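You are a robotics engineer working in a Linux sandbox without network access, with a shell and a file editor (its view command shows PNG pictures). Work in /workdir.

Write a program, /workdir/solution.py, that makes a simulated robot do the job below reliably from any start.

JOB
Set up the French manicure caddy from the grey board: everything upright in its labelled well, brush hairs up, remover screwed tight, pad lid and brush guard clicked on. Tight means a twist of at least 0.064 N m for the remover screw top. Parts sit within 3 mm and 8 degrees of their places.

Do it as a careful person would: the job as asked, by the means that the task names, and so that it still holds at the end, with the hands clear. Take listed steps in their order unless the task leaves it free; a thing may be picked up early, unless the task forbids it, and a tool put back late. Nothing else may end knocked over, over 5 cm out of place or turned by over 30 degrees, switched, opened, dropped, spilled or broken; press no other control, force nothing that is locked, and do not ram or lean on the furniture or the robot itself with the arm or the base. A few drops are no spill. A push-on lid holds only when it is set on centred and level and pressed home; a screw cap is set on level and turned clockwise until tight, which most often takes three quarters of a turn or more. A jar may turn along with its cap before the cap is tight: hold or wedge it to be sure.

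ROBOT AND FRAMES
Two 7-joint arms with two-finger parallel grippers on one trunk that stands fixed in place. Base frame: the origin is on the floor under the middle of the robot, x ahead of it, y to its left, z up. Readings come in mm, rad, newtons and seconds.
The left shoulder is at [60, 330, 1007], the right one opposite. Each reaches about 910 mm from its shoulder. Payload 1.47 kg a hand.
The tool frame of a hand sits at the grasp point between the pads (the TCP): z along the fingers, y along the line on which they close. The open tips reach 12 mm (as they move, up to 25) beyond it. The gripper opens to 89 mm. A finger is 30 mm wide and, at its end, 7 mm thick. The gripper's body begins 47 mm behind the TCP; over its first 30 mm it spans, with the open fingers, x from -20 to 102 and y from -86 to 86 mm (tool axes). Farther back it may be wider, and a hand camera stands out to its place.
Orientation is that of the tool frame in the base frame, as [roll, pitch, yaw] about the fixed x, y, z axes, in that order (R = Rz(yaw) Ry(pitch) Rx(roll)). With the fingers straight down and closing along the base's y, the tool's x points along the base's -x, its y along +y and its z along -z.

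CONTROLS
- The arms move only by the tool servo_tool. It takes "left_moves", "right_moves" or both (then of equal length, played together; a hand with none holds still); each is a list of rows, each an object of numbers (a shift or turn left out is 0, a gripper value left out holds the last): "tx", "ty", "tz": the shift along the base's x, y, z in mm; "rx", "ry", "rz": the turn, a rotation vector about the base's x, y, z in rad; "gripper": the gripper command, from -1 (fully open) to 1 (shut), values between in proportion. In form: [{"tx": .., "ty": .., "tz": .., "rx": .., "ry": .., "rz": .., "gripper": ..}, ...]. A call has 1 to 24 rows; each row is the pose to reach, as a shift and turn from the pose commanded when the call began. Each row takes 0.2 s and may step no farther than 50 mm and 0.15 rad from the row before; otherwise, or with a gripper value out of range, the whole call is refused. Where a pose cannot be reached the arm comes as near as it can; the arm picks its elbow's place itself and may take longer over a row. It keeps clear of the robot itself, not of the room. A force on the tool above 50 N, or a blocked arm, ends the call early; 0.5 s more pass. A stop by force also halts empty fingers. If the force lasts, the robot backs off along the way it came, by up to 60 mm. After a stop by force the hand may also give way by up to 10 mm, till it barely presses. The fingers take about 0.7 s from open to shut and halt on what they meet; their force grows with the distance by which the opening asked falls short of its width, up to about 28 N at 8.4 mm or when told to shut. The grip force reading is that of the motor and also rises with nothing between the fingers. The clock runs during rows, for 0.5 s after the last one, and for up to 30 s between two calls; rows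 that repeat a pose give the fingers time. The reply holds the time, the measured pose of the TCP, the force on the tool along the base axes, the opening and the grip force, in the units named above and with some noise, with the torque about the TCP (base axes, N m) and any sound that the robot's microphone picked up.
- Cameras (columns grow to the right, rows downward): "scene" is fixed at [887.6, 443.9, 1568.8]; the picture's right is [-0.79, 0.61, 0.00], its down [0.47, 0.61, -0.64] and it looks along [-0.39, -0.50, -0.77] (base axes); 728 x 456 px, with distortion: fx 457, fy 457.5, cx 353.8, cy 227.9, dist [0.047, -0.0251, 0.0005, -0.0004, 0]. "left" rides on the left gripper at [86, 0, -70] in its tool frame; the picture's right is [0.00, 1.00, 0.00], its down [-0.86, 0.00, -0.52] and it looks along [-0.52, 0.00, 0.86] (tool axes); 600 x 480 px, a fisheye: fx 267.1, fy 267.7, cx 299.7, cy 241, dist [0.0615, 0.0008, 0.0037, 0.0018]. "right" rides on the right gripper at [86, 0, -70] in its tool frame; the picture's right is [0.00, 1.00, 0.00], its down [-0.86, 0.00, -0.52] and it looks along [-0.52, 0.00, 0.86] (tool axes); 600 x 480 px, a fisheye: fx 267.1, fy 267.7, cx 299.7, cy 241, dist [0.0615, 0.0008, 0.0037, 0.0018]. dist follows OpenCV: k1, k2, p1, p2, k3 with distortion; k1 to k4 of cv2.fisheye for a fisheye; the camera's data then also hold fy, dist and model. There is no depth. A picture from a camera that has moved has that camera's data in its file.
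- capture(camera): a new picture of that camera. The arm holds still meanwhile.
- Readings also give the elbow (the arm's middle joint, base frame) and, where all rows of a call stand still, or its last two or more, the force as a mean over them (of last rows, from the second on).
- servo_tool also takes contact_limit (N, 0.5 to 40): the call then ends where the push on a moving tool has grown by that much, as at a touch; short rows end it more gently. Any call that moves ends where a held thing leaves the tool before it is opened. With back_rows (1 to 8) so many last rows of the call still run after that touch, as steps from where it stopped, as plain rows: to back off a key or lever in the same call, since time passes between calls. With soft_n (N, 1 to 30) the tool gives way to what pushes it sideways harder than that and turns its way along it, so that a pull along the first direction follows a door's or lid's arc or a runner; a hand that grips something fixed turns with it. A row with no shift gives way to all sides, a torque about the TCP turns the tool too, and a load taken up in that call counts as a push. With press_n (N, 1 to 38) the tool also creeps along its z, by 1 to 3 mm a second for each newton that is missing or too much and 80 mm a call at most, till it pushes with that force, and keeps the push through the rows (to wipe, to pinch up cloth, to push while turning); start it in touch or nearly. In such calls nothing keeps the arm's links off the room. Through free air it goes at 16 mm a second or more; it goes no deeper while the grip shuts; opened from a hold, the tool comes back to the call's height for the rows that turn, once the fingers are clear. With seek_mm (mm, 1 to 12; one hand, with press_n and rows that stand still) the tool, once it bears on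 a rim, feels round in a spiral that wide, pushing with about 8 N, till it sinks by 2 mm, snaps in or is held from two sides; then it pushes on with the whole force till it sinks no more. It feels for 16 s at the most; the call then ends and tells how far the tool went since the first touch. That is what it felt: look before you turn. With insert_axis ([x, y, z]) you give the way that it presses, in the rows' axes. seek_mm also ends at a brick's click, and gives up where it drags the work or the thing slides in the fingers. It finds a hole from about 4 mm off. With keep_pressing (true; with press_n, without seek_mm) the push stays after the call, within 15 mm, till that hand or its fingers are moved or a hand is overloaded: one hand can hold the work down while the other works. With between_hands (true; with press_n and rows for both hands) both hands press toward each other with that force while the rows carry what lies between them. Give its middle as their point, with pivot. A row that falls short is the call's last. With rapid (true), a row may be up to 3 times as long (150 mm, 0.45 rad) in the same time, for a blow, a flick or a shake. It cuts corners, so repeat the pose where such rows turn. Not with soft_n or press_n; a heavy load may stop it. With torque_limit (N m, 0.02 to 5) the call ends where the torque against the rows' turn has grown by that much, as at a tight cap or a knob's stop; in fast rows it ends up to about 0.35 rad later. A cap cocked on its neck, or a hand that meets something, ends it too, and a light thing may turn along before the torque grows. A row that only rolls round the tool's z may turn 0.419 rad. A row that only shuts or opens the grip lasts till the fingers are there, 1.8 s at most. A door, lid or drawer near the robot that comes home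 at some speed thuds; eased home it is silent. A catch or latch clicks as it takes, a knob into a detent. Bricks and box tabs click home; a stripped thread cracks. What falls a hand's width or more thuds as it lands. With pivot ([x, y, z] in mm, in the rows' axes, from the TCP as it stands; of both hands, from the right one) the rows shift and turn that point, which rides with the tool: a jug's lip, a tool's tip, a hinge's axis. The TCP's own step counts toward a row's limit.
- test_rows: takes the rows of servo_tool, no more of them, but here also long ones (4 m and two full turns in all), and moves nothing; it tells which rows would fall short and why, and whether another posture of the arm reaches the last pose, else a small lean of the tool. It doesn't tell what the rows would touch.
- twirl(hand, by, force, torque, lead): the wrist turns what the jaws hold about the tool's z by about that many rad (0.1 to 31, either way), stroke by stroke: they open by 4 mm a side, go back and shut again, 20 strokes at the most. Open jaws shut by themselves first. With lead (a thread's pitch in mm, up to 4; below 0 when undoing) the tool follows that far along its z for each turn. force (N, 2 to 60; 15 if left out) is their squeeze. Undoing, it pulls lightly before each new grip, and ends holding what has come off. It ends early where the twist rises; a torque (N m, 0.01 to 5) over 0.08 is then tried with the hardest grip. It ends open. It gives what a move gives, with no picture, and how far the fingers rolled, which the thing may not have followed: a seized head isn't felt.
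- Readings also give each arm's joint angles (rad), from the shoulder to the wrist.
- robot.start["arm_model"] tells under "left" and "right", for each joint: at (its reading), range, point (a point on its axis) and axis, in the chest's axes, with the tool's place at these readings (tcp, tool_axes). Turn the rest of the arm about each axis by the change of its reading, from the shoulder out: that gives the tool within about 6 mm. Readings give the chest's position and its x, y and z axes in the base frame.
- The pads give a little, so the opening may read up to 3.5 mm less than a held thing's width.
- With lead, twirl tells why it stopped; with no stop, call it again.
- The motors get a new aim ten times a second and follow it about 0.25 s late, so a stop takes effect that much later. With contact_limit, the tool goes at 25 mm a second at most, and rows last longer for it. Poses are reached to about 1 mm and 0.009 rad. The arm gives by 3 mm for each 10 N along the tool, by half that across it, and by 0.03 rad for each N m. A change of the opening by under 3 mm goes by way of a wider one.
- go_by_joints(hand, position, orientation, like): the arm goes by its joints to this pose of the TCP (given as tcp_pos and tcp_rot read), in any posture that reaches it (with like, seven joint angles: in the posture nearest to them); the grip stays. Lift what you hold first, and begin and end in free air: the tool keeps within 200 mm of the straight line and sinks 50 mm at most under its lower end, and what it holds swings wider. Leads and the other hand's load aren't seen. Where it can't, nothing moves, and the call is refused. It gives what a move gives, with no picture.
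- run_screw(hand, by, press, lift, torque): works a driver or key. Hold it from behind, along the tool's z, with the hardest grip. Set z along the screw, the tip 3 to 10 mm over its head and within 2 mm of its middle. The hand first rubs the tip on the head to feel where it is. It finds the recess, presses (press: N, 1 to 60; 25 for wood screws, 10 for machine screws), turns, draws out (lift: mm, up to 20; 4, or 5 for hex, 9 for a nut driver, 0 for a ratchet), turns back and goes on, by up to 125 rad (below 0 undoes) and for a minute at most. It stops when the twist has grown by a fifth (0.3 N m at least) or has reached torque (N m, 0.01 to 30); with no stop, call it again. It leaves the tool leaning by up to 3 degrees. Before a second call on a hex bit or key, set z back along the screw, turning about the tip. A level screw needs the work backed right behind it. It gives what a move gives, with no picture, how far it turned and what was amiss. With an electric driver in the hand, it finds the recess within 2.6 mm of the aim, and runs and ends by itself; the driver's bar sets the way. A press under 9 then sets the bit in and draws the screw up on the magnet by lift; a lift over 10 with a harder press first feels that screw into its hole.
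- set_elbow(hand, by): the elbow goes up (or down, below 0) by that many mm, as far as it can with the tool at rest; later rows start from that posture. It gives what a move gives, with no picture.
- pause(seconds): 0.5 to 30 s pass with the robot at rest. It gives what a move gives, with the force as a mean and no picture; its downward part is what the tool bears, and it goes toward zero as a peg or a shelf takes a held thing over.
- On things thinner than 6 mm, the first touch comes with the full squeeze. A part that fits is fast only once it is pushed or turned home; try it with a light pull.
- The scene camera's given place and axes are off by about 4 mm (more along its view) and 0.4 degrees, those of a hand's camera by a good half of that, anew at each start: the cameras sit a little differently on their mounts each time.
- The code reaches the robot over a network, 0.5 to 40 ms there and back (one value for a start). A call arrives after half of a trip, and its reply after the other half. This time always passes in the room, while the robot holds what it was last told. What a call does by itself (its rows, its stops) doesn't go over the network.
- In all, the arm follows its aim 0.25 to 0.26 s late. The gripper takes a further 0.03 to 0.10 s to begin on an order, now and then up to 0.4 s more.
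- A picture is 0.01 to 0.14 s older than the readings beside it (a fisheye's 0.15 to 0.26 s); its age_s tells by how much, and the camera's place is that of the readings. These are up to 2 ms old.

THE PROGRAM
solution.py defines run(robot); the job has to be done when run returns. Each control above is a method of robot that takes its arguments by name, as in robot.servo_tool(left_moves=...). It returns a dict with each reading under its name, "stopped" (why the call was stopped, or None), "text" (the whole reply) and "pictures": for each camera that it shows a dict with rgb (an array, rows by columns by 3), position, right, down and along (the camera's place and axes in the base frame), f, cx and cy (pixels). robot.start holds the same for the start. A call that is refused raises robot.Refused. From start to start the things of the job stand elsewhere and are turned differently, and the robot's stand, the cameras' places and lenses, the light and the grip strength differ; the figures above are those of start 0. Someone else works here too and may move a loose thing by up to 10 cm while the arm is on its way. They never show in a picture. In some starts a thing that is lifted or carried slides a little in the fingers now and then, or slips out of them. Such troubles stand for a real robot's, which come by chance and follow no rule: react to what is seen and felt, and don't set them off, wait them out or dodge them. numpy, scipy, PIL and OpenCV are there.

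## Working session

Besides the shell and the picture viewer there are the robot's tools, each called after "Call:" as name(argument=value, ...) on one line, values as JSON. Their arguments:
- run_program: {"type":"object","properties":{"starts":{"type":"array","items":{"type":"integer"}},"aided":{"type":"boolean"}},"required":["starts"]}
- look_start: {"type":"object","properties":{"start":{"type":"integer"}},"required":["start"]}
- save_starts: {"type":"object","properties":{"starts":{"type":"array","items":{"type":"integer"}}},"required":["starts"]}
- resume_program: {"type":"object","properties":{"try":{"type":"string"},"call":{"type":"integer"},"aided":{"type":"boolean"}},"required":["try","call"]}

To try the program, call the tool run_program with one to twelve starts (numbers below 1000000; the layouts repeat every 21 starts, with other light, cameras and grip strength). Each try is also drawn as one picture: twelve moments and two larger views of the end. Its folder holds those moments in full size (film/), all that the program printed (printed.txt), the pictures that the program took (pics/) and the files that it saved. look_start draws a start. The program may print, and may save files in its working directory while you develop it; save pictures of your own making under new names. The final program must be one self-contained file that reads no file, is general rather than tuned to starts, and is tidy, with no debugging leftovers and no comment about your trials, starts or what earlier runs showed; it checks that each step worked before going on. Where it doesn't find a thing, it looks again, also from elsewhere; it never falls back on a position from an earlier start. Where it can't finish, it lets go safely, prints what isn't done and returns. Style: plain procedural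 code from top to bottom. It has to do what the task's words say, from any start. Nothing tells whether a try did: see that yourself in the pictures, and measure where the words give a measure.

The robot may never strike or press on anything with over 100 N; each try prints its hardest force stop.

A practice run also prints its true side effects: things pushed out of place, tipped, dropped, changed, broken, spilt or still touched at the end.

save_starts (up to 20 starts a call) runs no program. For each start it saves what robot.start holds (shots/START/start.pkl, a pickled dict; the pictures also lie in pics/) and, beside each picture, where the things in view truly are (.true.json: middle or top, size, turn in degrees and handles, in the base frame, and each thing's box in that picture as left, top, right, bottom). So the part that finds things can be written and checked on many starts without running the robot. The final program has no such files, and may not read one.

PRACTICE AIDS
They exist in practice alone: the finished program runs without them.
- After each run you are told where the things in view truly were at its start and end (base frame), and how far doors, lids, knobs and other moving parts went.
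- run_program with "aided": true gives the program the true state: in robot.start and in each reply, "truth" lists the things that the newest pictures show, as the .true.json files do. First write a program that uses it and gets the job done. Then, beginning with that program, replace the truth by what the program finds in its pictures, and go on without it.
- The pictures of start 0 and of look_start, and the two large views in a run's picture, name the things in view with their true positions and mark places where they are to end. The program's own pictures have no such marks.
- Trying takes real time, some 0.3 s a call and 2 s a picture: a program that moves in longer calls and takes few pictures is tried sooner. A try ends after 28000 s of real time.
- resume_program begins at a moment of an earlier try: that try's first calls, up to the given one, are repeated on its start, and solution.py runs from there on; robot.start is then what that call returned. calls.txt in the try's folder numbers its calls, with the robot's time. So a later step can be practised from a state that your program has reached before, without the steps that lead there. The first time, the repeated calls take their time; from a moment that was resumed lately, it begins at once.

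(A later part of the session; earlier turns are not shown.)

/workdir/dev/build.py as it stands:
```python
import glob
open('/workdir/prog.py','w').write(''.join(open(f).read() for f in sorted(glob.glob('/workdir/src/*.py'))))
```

```bash
cd /workdir && sed -n 1400,1840p solution.py
```

```text
    hands, views = HANDS[::1 if y > 0 else -1], []
    wider = WORK_LOW - [0, 90, 0], WORK_HIGH + [max(20, x), 90, 40]
    for (eyes, box), hand in product(((FIRST_EYES, (WORK_LOW, WORK_HIGH)), (SECOND_EYES, wider)), hands):
        names = [name for name in names if name not in S.places or S.sure[name] < 0.5]
        if names:
            views += side_views(hand, eyes)
            search(names, views, *box)


def inspect_caddy():
    """Looks the caddy over, and forgets the parts that it does not show in their places."""
    views = [view for hand in HANDS for view in side_views(hand, CADDY_EYES)]
    closed = [CLOSURES[name][0] for name in CLOSURES if is_home(name)]
    for name in [name for name in PROFILES if is_home(name) and name not in closed]:
        if not seen_home(name, views):
            print(f"the {name} is no longer in its place")
            forget(name)


def visible(name, view):
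    """The share of a part's outline that a view shows."""
    points = part_outline(name, S.places[name], view.eye)[0]
    return np.mean(shows(view, points) & ~hidden(view.eye, points, others_than(name)))


def check_neighbours(view):
    """Forgets the loose parts that a view should show and does not."""
    gone = [name for name in S.places
            if not is_home(name) and np.linalg.norm(middle_of(name) - view.eye) < 260 and visible(name, view) > 0.5
            and examine(name, [S.places[name]], [view])[1] < 0.38]
    for name in gone:
        forget(name)
    if gone:
        raise Trouble(f"not where it was: {', '.join(gone)}")


def refit(name, views):
    """Refines a part's place. One that stands on level ground is taken as upright."""
    if name == "brush" and is_home(name):
        S.places[name] = examine(name, [S.places[name]] + leanings(name), views)[0]
    place = fit_part(name, S.places[name], views)[0]
    under = ground(place[0] + corners(name)[1, 1] * heading(np.arange(8) * np.pi / 4))
    if place[1][2] > 0.996 and np.ptp(under) < 1 and abs(under[0] - place[0][2]) < 3 and name != "brush":
        place = fit_part(name, (np.r_[place[0][:2], under[0]], UP), views, np.array([4, 4, 0.1]), 0.001, (3, 2))[0]
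    S.places[name] = place


def watch(hand, target, holder):
    """Brings a hand to where its camera sees a point across the other hand's camera.

    Returns whether such a place was found.
    """
    ways = heading(np.arange(24) * np.pi / 12)
    sights = unit(ways[:, None] + np.array([0.5, 0.9])[:, None] * UP).reshape(-1, 3)
    others = others_than(S.load.name)
    position, rotation = tool(holder)
    body = cKDTree(position + gripper_points(round(opening(holder))) @ rotation.T)
    rim = target + (corners(S.load.name)[1, 1] + 1) * ways[::3] + 3 * UP
    wanted = 0.85 if S.load.name == "screw top" else 0.4
    poses, costs = [], []
    for sight, distance in product(sights, (190, 240)):
        eye = target + distance * sight
        behind_holder = body.query(np.linspace(target + 30 * sight, eye, 20))[0].min() < 8
        covered = hidden(eye, rim, others, 0.5).mean() + behind_holder
        tried = np.array([np.r_[0, 0, 0, roll, -lean * unit(sight[:2])]
                          for roll in np.arange(12) * np.pi / 6 for lean in (0.1, 0.4, 0.7, 1.0)])
        rotations = rotation_of(tried)
        tried = arm_poses(hand, eye - rotations @ CAMERA_AT, rotations)
        off_centre = np.arccos(np.clip(rotations @ [-0.26, 0, 0.965] @ -sight, -1, 1))
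        squint = abs(unit(sight[:2]) @ unit(np.cross(rotation[:, 1], UP))[:2])
        poses.append(tried)
        costs.append(effort(hand, tried) + (off_centre / 0.55) ** 4 + 4 * covered + 4 * (squint - wanted) ** 2
                     + distance / 150 + sight[2])
    poses, costs = np.vstack(poses), np.concatenate(costs)
    heights, points = height_map()[..., -1:], gripper_points(20)
    top = table_top(heights)
    for pose in poses[np.argsort(costs)[:min(300, (costs < 9).sum())]]:
        apart = body.query(pose[:3] + points[::5] @ rotation_of(pose).T, distance_upper_bound=45)[0].min() > 40
        route = [raised(pose, 50), pose]
        if (apart and depth_in(heights, pose[None], points)[0, 0] < -15
                and strain(hand, route, top) < 1.5 and reachable(hand, route)):
            travel(hand, pose, 20)
            move(hand, pose)
            return True
    return False


def joint_views(hands):
    """A view from each of these hands, brought into line with the others by the caddy in it."""
    views = [capture(hand) for hand in hands]
    fit_caddy(views, np.array([1, 1, 0.5, 0.003]), (3, 2))
    caddy = S.caddy
    for view in views:
        fit_caddy([view], np.array([0.5, 0.5, 0.3, 0.0001]), (2,))
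        view.eye, S.caddy = view.eye - (S.caddy - caddy)[:3], caddy
    return views


# ---------------------------------------------------------------- handling parts

def carried(hand):
    """Where the part in a hand is."""
    position, rotation = tool(hand)
    return position + rotation @ S.load.hold[0], rotation @ S.load.hold[1]


def in_hand(hand, place):
    """The hold of a part at a place, given that the fingers centre it between them."""
    position, rotation = tool(hand)
    return (place[0] - position) @ rotation * [1, 0, 1], unit(place[1] @ rotation * [1, 0, 1])


def is_home(name):
    if name in CLOSURES and not (name in S.fastened and is_home(CLOSURES[name][0])):
        return False
    return name in S.places and is_near(S.places[name], goal_of(name))


def is_seated(name):
    """Whether a closure rests on what it closes, fastened or not."""
    on_host = name in CLOSURES and CLOSURES[name][0] in S.places
    return on_host and is_near(S.places[name], goal_of(name), CLOSURES[name][2] + 2)


def forget(name):
    S.last_seen, S.detours[name] = S.places.pop(name)[0], set()


def lose(name, why):
    forget(name)
    raise Trouble(f"the {name} {why}")


def is_gripped():
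    return -4.5 < opening(S.load.hand) - S.load.girth < 3.5


def check_grip():
    if not is_gripped():
        raise Trouble(f"the fingers did not hold the {S.load.name}")


def pick_up(plan):
    """Looks at a part from two sides, then grips it."""
    name, hand = plan.name, plan.hand
    expected, above, views = middle_of(name), raised(plan.pick, 50), []
    for pose in (aside_of(hand, above), above):
        travel(hand, pose, plan.width)
        views.append(look(hand))
        check_neighbours(views[-1])
    if examine(name, [S.places[name]], views)[1] < 0.55:
        lose(name, "is not where it was")
    refit(name, views)
    if np.linalg.norm(middle_of(name) - expected) > 4:
        raise Trouble(f"the {name} is a little off where it was")
    pose = holding(plan.pick, plan.hold, S.places[name])
    if move(hand, raised(pose, 45)) or creep(hand, raised(pose, 22)) or creep(hand, raised(pose, -plan.sink)):
        if S.aim[hand][2] - pose[2] > 4:
            S.balked.append(pose)
            lose(name, "was not free to be gripped")
        move(hand, raised(S.aim[hand], 1.2))
    set_opening(hand, 0)
    S.fastened.discard(name)
    S.load = SimpleNamespace(name=name, hand=hand, hold=in_hand(hand, S.places[name]), width=plan.width,
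                             girth=plan.girth, pick=S.aim[hand])
    check_grip()


def measure_hold(hands):
    """Measures how the part sits in the fingers of the first of the hands that look; it may have slid."""
    name, hand = S.load.name, hands[0]
    S.places[name] = carried(hand)
    views = joint_views(hands)
    place, merit = examine(name, lifted(S.places[name], (0, -5, -10, -15, 5, 10)), views)
    if merit > 0.45:
        S.places[name] = place
        position, rotation = tool(hand)
        S.load.hold = (place[0] - position) @ rotation, place[1] @ rotation
    if name in CLOSURES:
        refit(CLOSURES[name][0], views)


def height_left(hand, goal):
    return (carried(hand)[0] - goal[0]) @ goal[1]


def lower(hand, goal, depth):
    """Lines the held part up just above a fit of some depth, then lowers it to a goal until it touches."""
    for height in [depth + 9, depth + 5] + 5 * [depth + 2] + [-4, -12]:
        foot = goal[0] + height * goal[1]
        there = np.linalg.norm((carried(hand)[0] - foot) * [1, 1, 0.2]) < 0.55
        if not there and creep(hand, holding(S.aim[hand], S.load.hold, (foot, goal[1]))):
            break


def fit_in(plan, hands):
    """Sets the held part into its well, or onto what it closes."""
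    name, hand = plan.name, plan.hand
    seat = CLOSURES[name][2] if name in CLOSURES else 0
    for attempt in range(3):
        above = goal_of(name)[0] + (overlap(name) + 16) * UP
        move(hand, holding(S.aim[hand], S.load.hold, (above, UP)), 8, contact_limit=5)
        play(hand, S.aim[hand][None])
        check_grip()
        measure_hold(hands)
        goal = goal_of(name)
        lower(hand, goal, overlap(name))
        if height_left(hand, goal) > seat + 3.5 and (attempt or name not in ("brush", "brush guard")):
            play(hand, np.tile(S.aim[hand], (2, 1)), press_n=5, seek_mm=3, insert_axis=[0, 0, -1])
            creep(hand, raised(S.aim[hand], -max(height_left(hand, goal), 0) - 3))
        if height_left(hand, goal) < seat + 3.5:
            return
    raise Trouble(f"the {name} did not go in")


def click_on(hand, name):
    """Presses the held lid or guard home."""
    for force in (14, 18, 23):
        move(hand, raised(S.aim[hand], -22), 1.0, contact_limit=force)
        if S.snapped:
            return
    raise Trouble(f"the {name} did not click")


def straighten_brush(hand):
    """Leads the brush upright in its well by the guard that is on it."""
    relax(hand)
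    S.places["brush"] = goal_of("brush")
    foot = np.r_[S.places["brush"][0][:2], carried(hand)[0][2]]
    creep(hand, holding(S.aim[hand], S.load.hold, (foot, UP)))


def twist_holds(hand):
    """Turns on a little past the end of the thread. Returns whether the twist is well above tight."""
    twists = [0.0]
    for force in (14, 14, 16, 16, 18, 18):
        if move(hand, rolled(S.aim[hand], -0.09), angle=0.03, press_n=force, torque_limit=2 * TIGHT):
            return True
        twists.append(S.reply[hand + "_moment"][2])
        if np.mean(twists[-2:]) > 1.5 * TIGHT:
            return True
    return False


def screw_tight(hand):
    """Turns the held top clockwise, stroke by stroke, pressing the bottle down against turning along."""
    name = "screw top"
    middle = S.aim[hand][3] - SIDE[hand] * joints(hand)[6]
    foot, left = goal_of(name)[0], np.clip(height_left(hand, goal_of(name)), 0, CLOSURES[name][2])
    for force in (10, 10, 10, 12, 14, 16):
        start, stopped = S.aim[hand][3], False
        while S.aim[hand][3] > middle - 2.1 and not stopped:
            end = rolled(S.aim[hand], max(-2.4, middle - 2.2 - S.aim[hand][3]))
            stopped = move(hand, end, angle=0.3, press_n=force, torque_limit=1.5 * TIGHT)
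        left -= THREAD_PITCH * (start - S.aim[hand][3]) / (2 * np.pi)
        if (left < 2 if stopped else left < -1.5) and twist_holds(hand):
            return
        relax(hand)
        set_opening(hand, S.load.width)
        S.load.hold = hold_for(GRIPS[name][0], 0, 9)
        again = holding(np.r_[S.aim[hand][:3], middle + 2.4, 0, 0], S.load.hold, (foot + max(left, 0) * UP, UP))
        move(hand, np.r_[again[:3], S.aim[hand][3], 0, 0])
        while S.aim[hand][3] < again[3] - 0.01:
            move(hand, rolled(S.aim[hand], min(2.5, again[3] - S.aim[hand][3])), angle=0.4)
        creep(hand, again)
        set_opening(hand, 0)
        check_grip()
    raise Trouble("the screw top did not get tight")


def relax(hand):
    """Takes a downward push off the tool."""
    push = S.reply[hand + "_force"][2]
    if push > 3:
        move(hand, raised(S.aim[hand], 0.65 * push))
        S.aim[hand] = measured(hand)


def let_go():
    """Takes the push off the held part, opens the fingers and lifts them clear of it."""
    name, hand = S.load.name, S.load.hand
    S.places[name] = carried(hand)
    relax(hand)
    set_opening(hand, max(S.load.width, opening(hand) + 8))
    S.load = None
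    move(hand, raised(S.aim[hand], 20), 7)
    move(hand, raised(S.aim[hand], 35))


def carry_over(plan):
    """Lifts the gripped part and brings it over its goal. Returns the hands whose cameras see it there."""
    name, hand = plan.name, plan.hand
    depth = overlap(name) if plan.purpose == "home" else 0
    move(hand, raised(S.aim[hand], 12), 4)
    check_grip()
    travel(hand, raised(holding(plan.put, S.load.hold, plan.goal), depth + 22))
    check_grip()
    S.places[name] = carried(hand)
    return [hand, OTHER[hand]] if watch(OTHER[hand], plan.goal[0] + (depth + 8) * UP, hand) else [hand]


def check_result(plan, hands):
    """Looks whether the part that was let go stands where it was put."""
    name, home = plan.name, plan.purpose == "home"
    play(plan.hand, S.aim[plan.hand][None])
    views = joint_views(hands)
    S.places[name] = goal_of(name) if home else plan.goal
    if home and name == "brush guard":
        refit("brush", views)
    if not (seen_home(name, views) if home else examine(name, [plan.goal], views)[1] > 0.58):
        lose(name, "is not where it was put")
    refit(name, views)
    if not home and looks_reversed(name, S.places[name], views):
        lose(name, "is the wrong way round")


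def put_home(plan):
    """Takes the gripped part to its place and fastens it if it is a closure. Returns the hands that see it."""
    name, hand, hands = plan.name, plan.hand, [plan.hand]
    S.snapped = False
    if not (name == "screw top" and is_seated(name)):
        hands = carry_over(plan)
        fit_in(plan, hands)
    if name == "screw top":
        park(OTHER[hand])
        hands = [hand]
        screw_tight(hand)
    elif name in CLOSURES:
        click_on(hand, name)
    if name == "brush guard":
        straighten_brush(hand)
    S.fastened.add(name)
    return hands


def carry_out(plan):
    """Takes a part where a plan says, and checks the result."""
    pick_up(plan)
    if plan.purpose == "home":
        hands = put_home(plan)
    else:
        hands = carry_over(plan)
        measure_hold(hands)
        lower(plan.hand, plan.goal, 0)
        S.detours[plan.name].add(plan.purpose)
    let_go()
    check_result(plan, hands)
    park(OTHER[plan.hand])
    park(plan.hand)


def free_hand():
    """Puts the held part back where it was picked up, or else straight down, and lets go of it."""
    name, hand = S.load.name, S.load.hand
    S.places[name] = carried(hand)
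    if is_gripped() and not (name == "screw top" and is_seated(name)):
        park(OTHER[hand])
        with reported():
            travel(hand, raised(S.load.pick, 25))
        with reported():
            move(hand, raised(S.aim[hand], S.caddy[2] + TABLE_Z - carried(hand)[0][2] - 12), 4, contact_limit=4)
    with reported():
        let_go()
    forget(name)
    S.load = None


def clear_hands():
    """Frees a hand that still holds something, and takes both arms out of the way."""
    if S.load:
        free_hand()
    for hand in sorted(HANDS, key=lambda side: abs(S.aim[side][1] - home_pose(side)[1])):
        park(hand)


# ---------------------------------------------------------------- the job

def next_plan():
    """The next thing to do: the easiest of the first stage that has something that can be done."""
    for stage in STAGES:
        best = None
        for name in stage:
            ready = name in S.places and (name in WELLS or is_home(CLOSURES[name][0]))
            if ready and not is_home(name) and S.tries[name] < 8 and (best is None or best.cost > 1.5):
                best = best_plan(name, best.cost if best else 25) or best
        if best:
            return best
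    return None


def work():
    """Sets up part after part, seeking those that get lost, until a last look finds nothing more to do."""
    searches, inspected = dict.fromkeys(PROFILES, 0), False
    for _ in range(80):
        clear_hands()
        with reported():
            lost = [name for name in PROFILES if name not in S.places and searches[name] < 2]
            if lost:
                seek(lost, S.last_seen)
                searches.update({name: 0 if name in S.places else searches[name] + 1 for name in lost})
            plan = next_plan()
            if plan:
                target = "its place" if plan.purpose == "home" else "a free spot"
                print(f"{plan.name}: {plan.hand} hand, to {target}")
                S.tries[plan.name] += 1
                inspected = False
                carry_out(plan)
            elif inspected:
                return
            else:
                inspect_caddy()
                inspected = True


def start_up(robot):
    """Notes what the robot tells about itself; nothing is known about the room yet."""
    S.robot, S.reply, S.chest = robot, dict(robot.start), np.array(robot.start["chest position"])
    S.model = {hand: {key: np.array(value) for key, value in robot.start["arm_model"][hand].items()} for hand in HANDS}
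    S.aim, S.posture = {}, {}
    for hand in HANDS:
        S.aim[hand] = pose_of(*tool(hand), bearing(wrist_of(hand, *tool(hand))) + SIDE[hand] * joints(hand)[6])
    S.mount, S.gain = {hand: np.zeros(6) for hand in HANDS}, {}
    S.caddy, S.places, S.sure, S.last_seen = None, {}, {}, np.zeros(3)
    S.load, S.snapped, S.fastened = None, False, set()
    S.tries, S.detours, S.balked = dict.fromkeys(PROFILES, 0), {name: set() for name in PROFILES}, []


def run(robot):
    start_up(robot)
    for _ in range(3):
        with reported():
            clear_hands()
            survey()
            work()
            break
    clear_hands()
    left = [name for name in PROFILES if not is_home(name)]
    print("Not done: " + ", ".join(left) if left else "The caddy is set up.")
```

View /workdir/runs/021_start100/film.png

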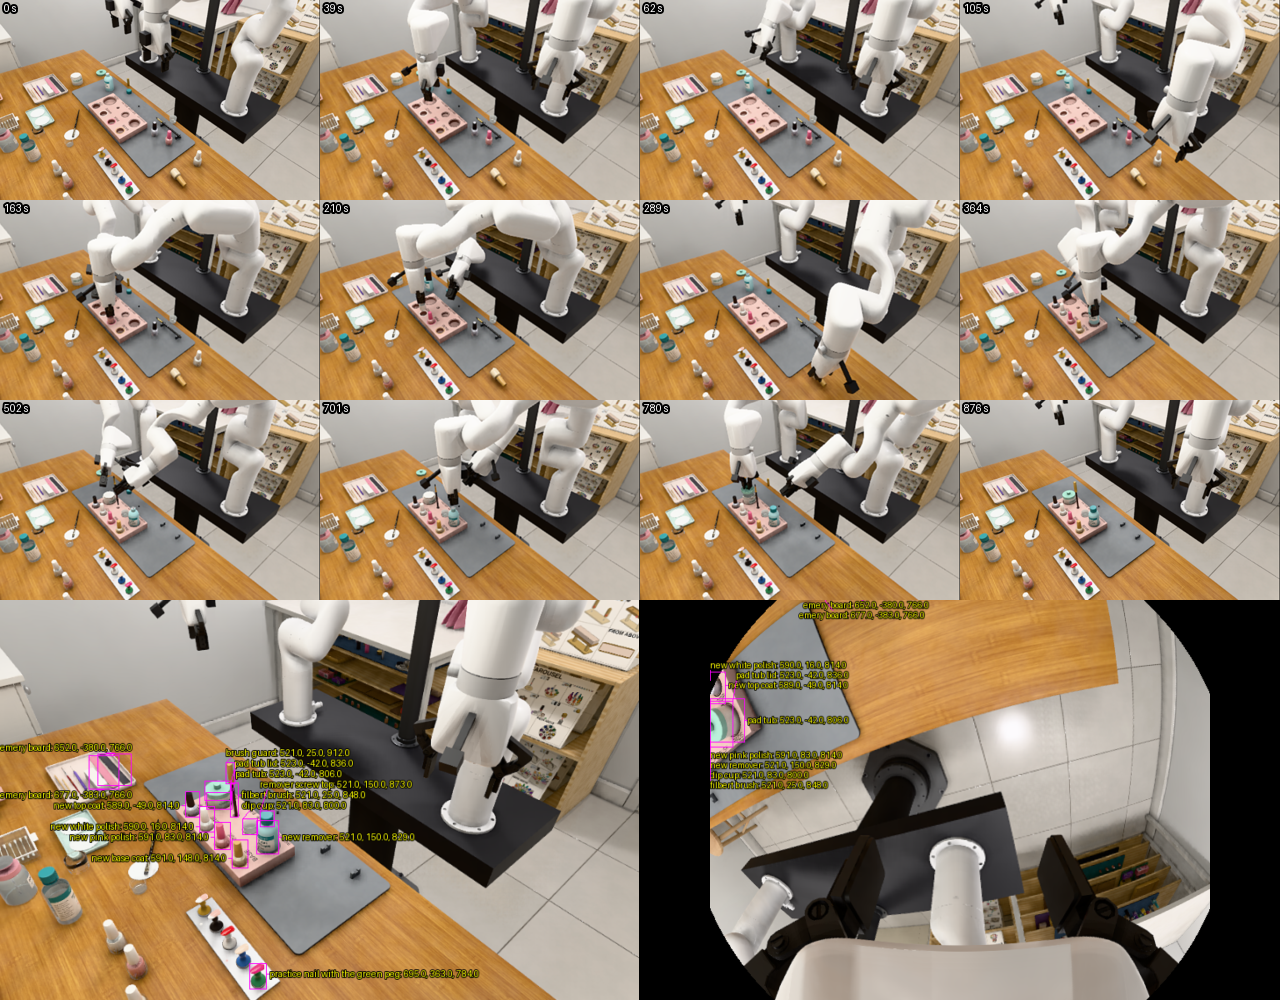

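```bash
cd /workdir && ls runs/021_start100 runs/021_start100/pics | head -30; ls runs/021_start100/pics | wc -l; sed -n 1,5p runs/021_start100/calls.txt | cut -c1-300; awk 'NR>=365 && NR<=500' runs/021_start100/calls.txt | cut -c1-200
```

```text
runs/021_start100:
calls.txt
film
film.png
pics
printed.txt
solution.py

runs/021_start100/pics:
000_left.json
000_left.png
000_right.json
000_right.png
000_scene.json
000_scene.png
009_left.json
009_left.png
013_right.json
013_right.png
019_right.json
019_right.png
022_right.json
022_right.png
026_right.json
026_right.png
029_right.json
029_right.png
033_right.json
033_right.png
039_right.json
224
1 5.0 s servo_tool
2 6.5 s servo_tool
3 11.4 s servo_tool
4 12.9 s servo_tool
5 15.5 s servo_tool
365 510.9 s servo_tool
366 510.9 s capture
367 510.9 s capture
368 512.5 s servo_tool
369 513.4 s servo_tool
370 514.1 s servo_tool
371 514.8 s servo_tool
372 516.0 s servo_tool
373 533.1 s servo_tool
374 534.1 s servo_tool
375 535.5 s servo_tool
376 536.2 s servo_tool
377 536.2 s capture
378 536.2 s capture
379 537.8 s servo_tool
380 538.5 s servo_tool
381 539.2 s servo_tool
382 540.3 s servo_tool
383 557.4 s servo_tool
384 558.5 s servo_tool
385 563.6 s servo_tool
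386 566.5 s servo_tool
387 571.5 s servo_tool
388 572.2 s servo_tool
389 574.4 s servo_tool
390 575.3 s servo_tool
391 576.4 s servo_tool
392 577.3 s servo_tool
393 582.3 s servo_tool
394 584.5 s servo_tool
395 585.2 s servo_tool
396 585.2 s capture
397 586.7 s servo_tool
398 587.4 s servo_tool
399 587.4 s capture
400 589.6 s servo_tool
401 591.0 s servo_tool
402 591.0 s capture
403 592.6 s servo_tool
404 593.4 s servo_tool
405 593.4 s capture
406 595.4 s servo_tool
407 597.4 s servo_tool
408 598.1 s servo_tool
409 598.1 s capture
410 600.2 s servo_tool
411 604.2 s test_rows
412 604.3 s test_rows
413 607.6 s servo_tool
414 608.4 s servo_tool
415 608.4 s capture
416 610.8 s servo_tool
417 611.5 s servo_tool
418 611.5 s capture
419 613.1 s servo_tool
420 614.8 s servo_tool
421 616.5 s servo_tool
422 617.6 s servo_tool
423 618.7 s servo_tool
424 623.9 s servo_tool
425 624.2 s test_rows
426 629.1 s servo_tool
427 630.6 s servo_tool
428 632.1 s servo_tool
429 632.9 s servo_tool
430 633.6 s servo_tool
431 633.6 s capture
432 633.6 s capture
433 635.2 s servo_tool
434 635.9 s servo_tool
435 636.6 s servo_tool
436 637.3 s servo_tool
437 638.0 s servo_tool
438 638.7 s servo_tool
439 639.4 s servo_tool
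440 641.6 s servo_tool
441 642.6 s servo_tool
442 643.7 s servo_tool
443 644.6 s servo_tool
444 645.3 s servo_tool
445 645.3 s capture
446 645.3 s capture
447 651.2 s servo_tool
448 653.5 s servo_tool
449 655.3 s servo_tool
450 657.9 s go_by_joints
451 660.5 s servo_tool
452 661.2 s servo_tool
453 661.2 s capture
454 662.6 s servo_tool
455 663.3 s servo_tool
456 663.3 s capture
457 664.7 s servo_tool
458 665.4 s servo_tool
459 665.4 s capture
460 667.0 s servo_tool
461 669.0 s servo_tool
462 669.7 s servo_tool
463 669.7 s capture
464 671.3 s servo_tool
465 672.0 s servo_tool
466 672.0 s capture
467 674.4 s servo_tool
468 677.3 s test_rows
469 680.5 s servo_tool
470 681.2 s servo_tool
471 681.2 s capture
472 683.7 s servo_tool
473 684.5 s servo_tool
474 684.5 s capture
475 686.0 s servo_tool
476 687.7 s servo_tool
477 689.4 s servo_tool
478 690.4 s servo_tool
479 691.5 s servo_tool
480 695.5 s servo_tool
481 695.9 s test_rows
482 700.5 s servo_tool
483 701.2 s servo_tool
484 702.2 s servo_tool
485 702.9 s servo_tool
486 702.9 s capture
487 702.9 s capture
488 704.7 s servo_tool
489 705.4 s servo_tool
490 706.1 s servo_tool
491 707.6 s servo_tool
492 712.3 s servo_tool
493 714.4 s servo_tool
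494 715.1 s servo_tool
495 716.2 s servo_tool
496 716.9 s servo_tool
497 718.8 s servo_tool
498 720.5 s servo_tool
499 721.2 s servo_tool
500 722.3 s servo_tool
```

```bash
cd /workdir && awk 'NR>=335 && NR<=366' runs/021_start100/calls.txt | tr '\n' ';'; echo; ls runs/021_start100/pics | grep png | awk -F_ '$1>=335 && $1<=450' | tr '\n' ' '; cat dev/wrap.py; cat dev/replay.py
```

```text
335 470.3 s servo_tool;336 472.2 s test_rows;337 476.1 s servo_tool;338 476.8 s servo_tool;339 476.8 s capture;340 479.4 s servo_tool;341 480.1 s servo_tool;342 480.1 s capture;343 481.7 s servo_tool;344 483.4 s servo_tool;345 485.1 s servo_tool;346 486.0 s servo_tool;347 487.1 s servo_tool;348 492.2 s servo_tool;349 492.4 s test_rows;350 497.4 s servo_tool;351 499.8 s servo_tool;352 501.1 s servo_tool;353 501.9 s servo_tool;354 502.6 s servo_tool;355 502.6 s capture;356 502.6 s capture;357 504.1 s servo_tool;358 505.0 s servo_tool;359 505.7 s servo_tool;360 506.4 s servo_tool;361 507.2 s servo_tool;362 507.9 s servo_tool;363 509.1 s servo_tool;364 510.2 s servo_tool;365 510.9 s servo_tool;366 510.9 s capture;
336_left.png 337_right.png 343_right.png 347_right.png 360_right.png 361_left.png 371_right.png 372_left.png 380_left.png 383_left.png 397_left.png 398_right.png 408_left.png 409_right.png 420_left.png 421_right.png 440_left.png 443_left.png 446_left.png 450_left.png """Development wrapper: runs prog with logging."""
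import sys,time,pickle,os,traceback,inspect,shutil,importlib.util
os.environ['OMP_NUM_THREADS']='1'; os.environ['OPENBLAS_NUM_THREADS']='1'
import numpy as np, cv2
cv2.setNumThreads(1)
np.set_printoptions(suppress=True,precision=2,linewidth=200)
def run(robot,patch=None):
    shutil.copy('/workdir/prog.py','prog_used.py')
    spec=importlib.util.spec_from_file_location('prog','prog_used.py'); P=importlib.util.module_from_spec(spec); spec.loader.exec_module(P)
    S=P.S; log=open('log.txt','w',buffering=1); meta=[]; N=[0]; t0=time.time()
    TR={}; NAME={'new white polish':'white polish','new pink polish':'pink polish','new top coat':'top coat','new base coat':'base coat','new remover':'remover','remover screw top':'screw top','pad tub lid':'pad lid','filbert brush':'brush'}
    def stack(): return '>'.join(f.name for f in traceback.extract_stack() if f.filename.endswith('prog_used.py') and f.name not in('run','work','call','play'))
    call0=P.call
    def call(control,**k):
        N[0]+=1
        r=call0(control,**k); R=S.reply
        if control=='capture':
            meta.append(dict(n=N[0],hand=k['camera'],where=stack(),tools={h:P.tool(h) for h in P.HANDS},widths={h:P.opening(h) for h in P.HANDS},
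              caddy=S.caddy,mount=dict(S.mount),gain=dict(S.gain),places=dict(S.places),load=S.load and dict(vars(S.load)),truth=r.get('truth'),pic={a:b for a,b in r['pictures'][k['camera']].items() if a!='rgb'}))
            pickle.dump(meta,open('meta.pkl','wb'))
            for t in r.get('truth') or []: TR[NAME.get(t['name'],t['name'])]=(N[0],np.round(t['centre']),round(t.get('tilt',0)))
            print('#%d capture %s %s'%(N[0],k['camera'],stack()),file=log)
        elif control=='test_rows':
            if 'every row' not in r['text']: print('#%d test %s'%(N[0],r['text'][:260].replace('\n',' ')),file=log)
        else:
            h='left' if 'left_moves' in k or k.get('hand')=='left' else 'right'; rows=k.get(h+'_moves',[])
            extra=[l for l in r['text'].split('\n') if not l.startswith(('left_','right_','chest','time_s','left joints','right joints'))]
            print('#%d t%.0f %s %s n%d p%s F%s Mz%.2f w%.1f %s %s'%(N[0],R['time_s'],h[0],stack(),len(rows),R[h+'_tcp_pos'],R[h+'_force'],R[h+'_moment'][2],R[h+'_grip_width'],{a:b for a,b in k.items() if 'moves' not in a} or '',' | '.join(extra).replace('the force on the tool changed by as much as was asked; the commanded pose now lies on the row\'s line, as far along as the tool got','TOUCH')[:300]),'q',np.round(R[h+'_joint angles'],2),file=log)
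        return r
    P.call=call
    def say(*a):
        print(*a,file=log)
    P.print=say
    def traced(name,fmt):
        f=getattr(P,name)
        def g(*a,**k):
            r=f(*a,**k)
            try: say('   ',name,fmt(r,*a))
            except Exception as e: say('   ',name,'?',e)
            return r
        setattr(P,name,g)
    traced('next_plan',lambda r: r and '%s %s %s cost %.1f pitch %.0f w%d pick %s put %s cpu %.0f'%(r.name,r.hand,r.purpose,r.cost,np.degrees(np.arctan2(r.hold[1][0],-r.hold[1][2])),r.width,r.pick,r.put,time.process_time()))
    traced('seen_home',lambda r,n,v:'%s %s'%(n,r))
    traced('search',lambda r,names,*a: '; '.join('%s %.2f'%(n,S.sure[n])+(' %s %s'%(P.middle_of(n).round(),S.places[n][1]) if n in S.places and len(names)<4 else '')+(' TRUE #%d %s tilt %d'%TR[n] if n in TR and len(names)<4 else '') for n in names))
    traced('measure_hold',lambda r,hands: '%s %s %s caddy %s'%(hands,*S.load.hold,S.caddy))
    traced('in_hand',lambda r,*a:'%s %s'%r)
    traced('lower',lambda r,hand,goal,d:'off %s'%(P.carried(hand)[0]-goal[0]))
    traced('examine',lambda r,n,pl,v:'%s %.2f moved %s tilt %.1f'%(n,r[1],(r[0][0]-pl[0][0]).round(1),np.degrees(np.arccos(min(1,r[0][1]@pl[0][1])))))
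    traced('looks_reversed',lambda r,n,*a:'%s %s'%(n,r))
    traced('watch',lambda r,h,*a:'%s %s'%(r,S.aim[h]))
    if patch: patch(P)
    try: P.run(robot)
    except Exception: traceback.print_exc(file=log); print(traceback.format_exc()[-600:])
    import resource; say('real %.0f cpu %.0f robot %.0f mem %d'%(time.time()-t0,time.process_time(),S.reply['time_s'],resource.getrusage(0).ru_maxrss/1000))
    print(''.join(open('log.txt').readlines()[-2:]))
from data import *
def frames(run):
    M=pickle.load(open(run+'/meta.pkl','rb'))
    files=sorted([f for f in glob.glob(run+'/pics/*.png') if not os.path.basename(f).startswith('000_')],key=lambda f:int(os.path.basename(f).split('_')[0]))
    for m,f in zip(M,files): m['file']=f
    return M
def state(m):
    S.caddy=m['caddy']; S.mount=m['mount']; S.gain=m['gain']; S.places=dict(m['places']); S.sure={}; S.fastened=set(); S.tries=dict.fromkeys(PROFILES,0); S.detours={n:set() for n in PROFILES}; S.balked=[]
    S.load=SimpleNamespace(**m['load']) if m['load'] else None
def view_of(m):
    p=dict(m['pic']); p['rgb']=cv2.imread(m['file'])[...,::-1].copy()
    return make_view(p,m['hand'],m['tools'],m['widths'])
def truth_of(m): return {NAME.get(t['name'],t['name']):t for t in m['truth'] or []}
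```

```bash
cd /workdir && ls runs/021_start100/pics | grep png | awk -F_ '$1>=440 && $1<=560' | tr '\n' ' '; python3 - <<'E'
import cv2,numpy as np
fs=['380_left','383_left','397_left','398_right','408_left','409_right','420_left','421_right']
ims=[cv2.imread(f'runs/021_start100/pics/{f}.png') for f in fs]
im=np.vstack([np.hstack(ims[0:2]+ims[2:4]),np.hstack(ims[4:8])])
cv2.imwrite('/tmp/a.png',cv2.resize(im,None,fx=0.8,fy=0.8,interpolation=cv2.INTER_AREA))
E
```

```text
440_left.png 443_left.png 446_left.png 450_left.png 454_left.png 460_left.png 463_left.png 477_left.png 478_right.png 491_left.png 492_right.png 499_right.png 503_right.png 506_right.png 510_right.png 513_right.png 518_left.png 521_left.png 534_left.png 535_right.png 
```

View /tmp/a.png

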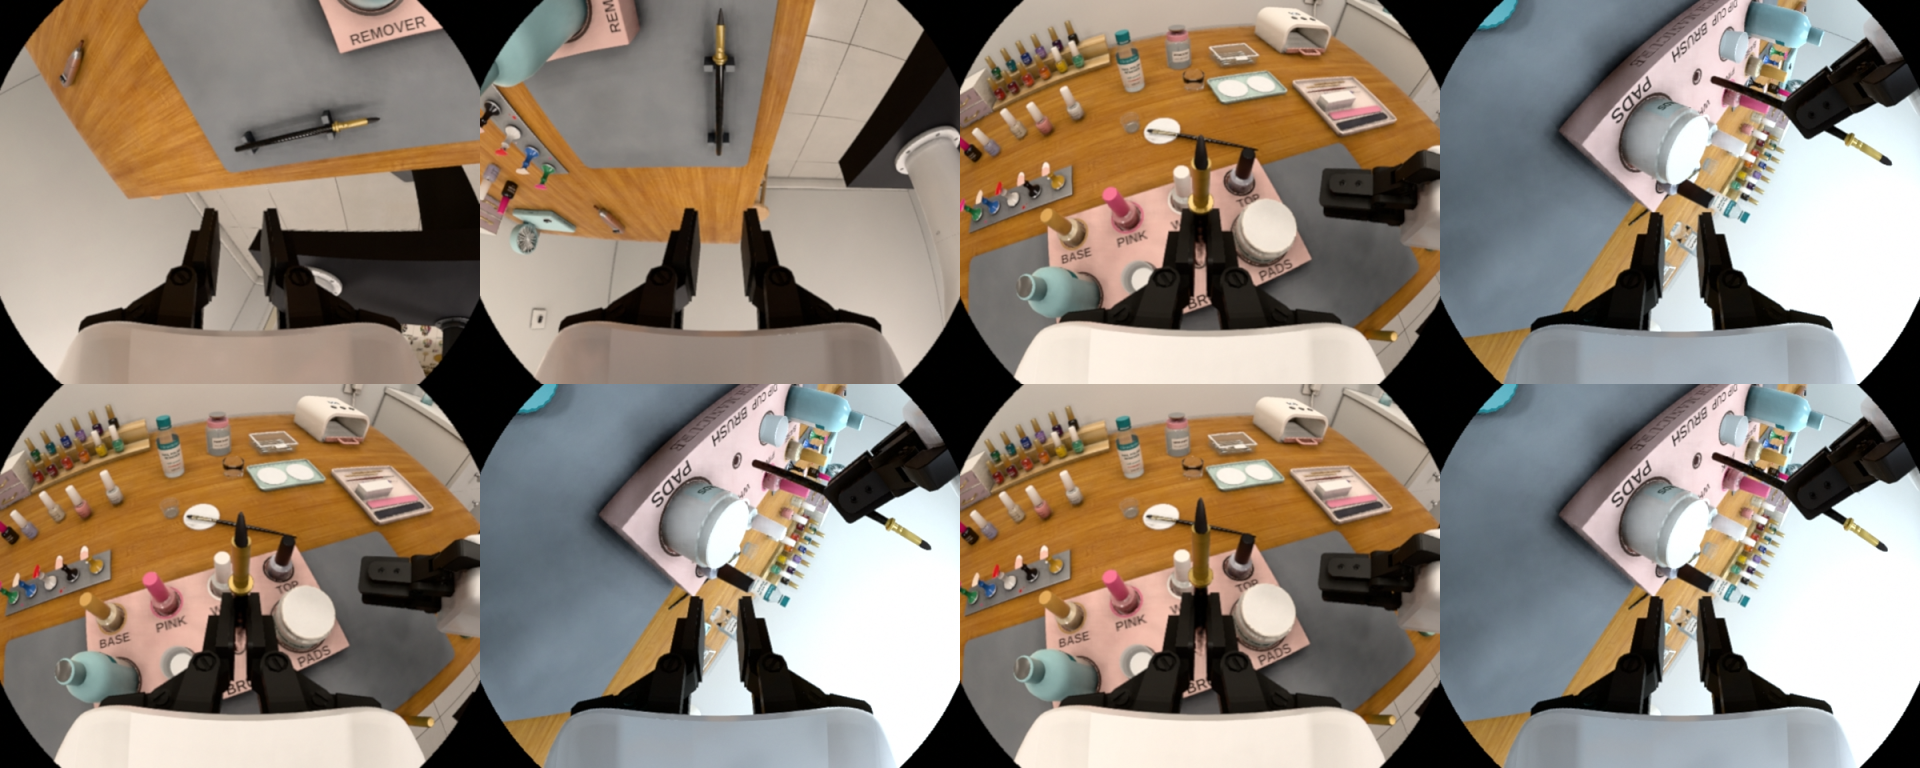

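```bash
cd /workdir && cat runs/021_start100/pics/398_right.json | head -50; cat dev/data.py | head -40
```

```text
{"position": [400.3, -96.5, 889.5], "right": [0.1883, 0.5556, 0.8098], "down": [0.3569, -0.807, 0.4706], "along": [0.9149, 0.2004, -0.3502], "f": 267.1, "cx": 299.7, "cy": 241.0, "fy": 267.7, "dist": [0.0615, 0.0008, 0.0037, 0.0018], "model": "fisheye", "age_s": 0.229}import sys,pickle,json,glob,os; sys.path[:0]=['/workdir','/workdir/dev']
exec(open('/workdir/dev/build.py').read())
import prog; from prog import *
np.set_printoptions(suppress=True,precision=2,linewidth=170)
NAME={'new white polish':'white polish','new pink polish':'pink polish','new top coat':'top coat','new base coat':'base coat','new remover':'remover','remover screw top':'screw top','pad tub':'pad tub','pad tub lid':'pad lid','dip cup':'dip cup','brush guard':'brush guard','filbert brush':'brush'}
RUNS=sorted(glob.glob('/workdir/runs/011_start*'))
def load(run,mode=1):
    S.mount={h:np.zeros(6) for h in HANDS}; S.places={}
    V=[]
    for d in pickle.load(open(run+'/views.pkl','rb')):
        if d['cam']=='scene': continue
        tools=dict(d['tcp'])
        if mode==0:
            R=np.array([d['right'],d['down'],d['along']]).T@CAMERA_AXES.T; R=Rotation.from_matrix(R).as_matrix()
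            tools[d['cam']]=(d['position']-R@CAMERA_AT,R)
        v=make_view(d,d['cam'],tools,d['width']); v.tag=d['tag']; V.append(v)
    T=json.load(open(run+'/truth.json')) if os.path.exists(run+'/truth.json') else {}
    return V,{NAME.get(k,k):t for k,t in T.items()}
def tile(ims,cols,out='/workdir/pics/a.png'):
    H=max(i.shape[0] for i in ims);W=max(i.shape[1] for i in ims)
    ims=[np.pad(i,((0,H-i.shape[0]),(0,W-i.shape[1]),(0,0))) for i in ims]
    while len(ims)%cols: ims.append(ims[0]*0)
    cv2.imwrite(out,np.vstack([np.hstack(ims[k:k+cols]) for k in range(0,len(ims),cols)]))
def calibrated(run):
    """views of a survey run with the cameras calibrated (cached)"""
    V,T=load(run,1); f=run+'/cal.pkl'
    if os.path.exists(f): S.caddy,S.mount=pickle.load(open(f,'rb'))
    else:
        S.caddy=np.r_[np.array(T['caddy block']['centre'])+[0,0,15],0]
        fit_caddy([v for v in V if v.tag in('cal','survey','overview')],np.array([5,5,5,.05]),(8,6,3,2,2),np.array([1,1,1,2,2,2.])*.5)
        pickle.dump((S.caddy,S.mount),open(f,'wb'))
    for v in V: mount_camera(v,S.mount[v.hand])
    return V,T
def true_places(run,V,T):
    """places fitted from the truth's centres (cached)"""
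    f=run+'/places.pkl'
    if os.path.exists(f): return pickle.load(open(f,'rb'))
    out={}
    for n in PROFILES:
        t=T[n]; c=np.array(t['centre']); tl=np.radians(t['tilt'])
```

```bash
cd /workdir && grep -n "brush" runs/018_start76/log.txt | head -20 | cut -c1-220; grep -n "did not go in" runs/018_start76/log.txt
```

```text
81:    search remover 0.77; pad lid 0.80; pad tub 0.79; pink polish 0.72; top coat 0.63; base coat 0.73; white polish 0.72; brush 0.66; screw top 0.85; dip cup 0.81; brush guard 0.77
88:    examine brush guard 0.97 moved [-0.2  0.1 -0.6] tilt 0.3
275:    examine brush guard 0.95 moved [-0.2  0.1 -0. ] tilt 0.4
312:    examine brush 0.96 moved [ 0.1 -0.1  0.1] tilt 0.3
317:    examine brush 0.95 moved [0.  0.  0.2] tilt 0.2
364:    examine brush guard 0.91 moved [ 0.1 -0.2  0.1] tilt 0.6
399:    next_plan brush left home cost 2.6 pitch 60 w25 pick [469.71 236.92 797.59  -1.57  -0.     0.53] put [555.24  30.57 857.    -0.35   0.98  -0.36] cpu 49
400:brush: left hand, to its place
404:    examine brush 0.89 moved [-0.6 -0.1 -1. ] tilt 0.8
409:    examine brush 0.87 moved [-0.3 -0.1 -1.1] tilt 0.5
410:    examine brush 0.88 moved [-0.4 -0.2 -0.9] tilt 0.7
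426:    examine brush 0.88 moved [-0.1  1.8  0. ] tilt 0.8
436:    examine brush 0.78 moved [-0.7  1.2  2.9] tilt 0.8
448:    examine brush 0.76 moved [-0.7  1.1 -0.6] tilt 1.4
456:the brush did not go in
486:    examine brush 0.07 moved [ 0.6 -0.6 -0.1] tilt 2.9
487:    seen_home brush False
488:    search brush 0.63 [471. 240. 781.] [ 0.01 -1.   -0.01] TRUE #389 [471. 240. 781.] tilt 90
489:    next_plan brush left home cost 3.5 pitch 60 w25 pick [471.09 231.47 798.17  -1.56  -0.     0.54] put [554.82  30.81 857.51  -0.35   0.98  -0.36] cpu 60
490:brush: left hand, to its place
456:the brush did not go in
```

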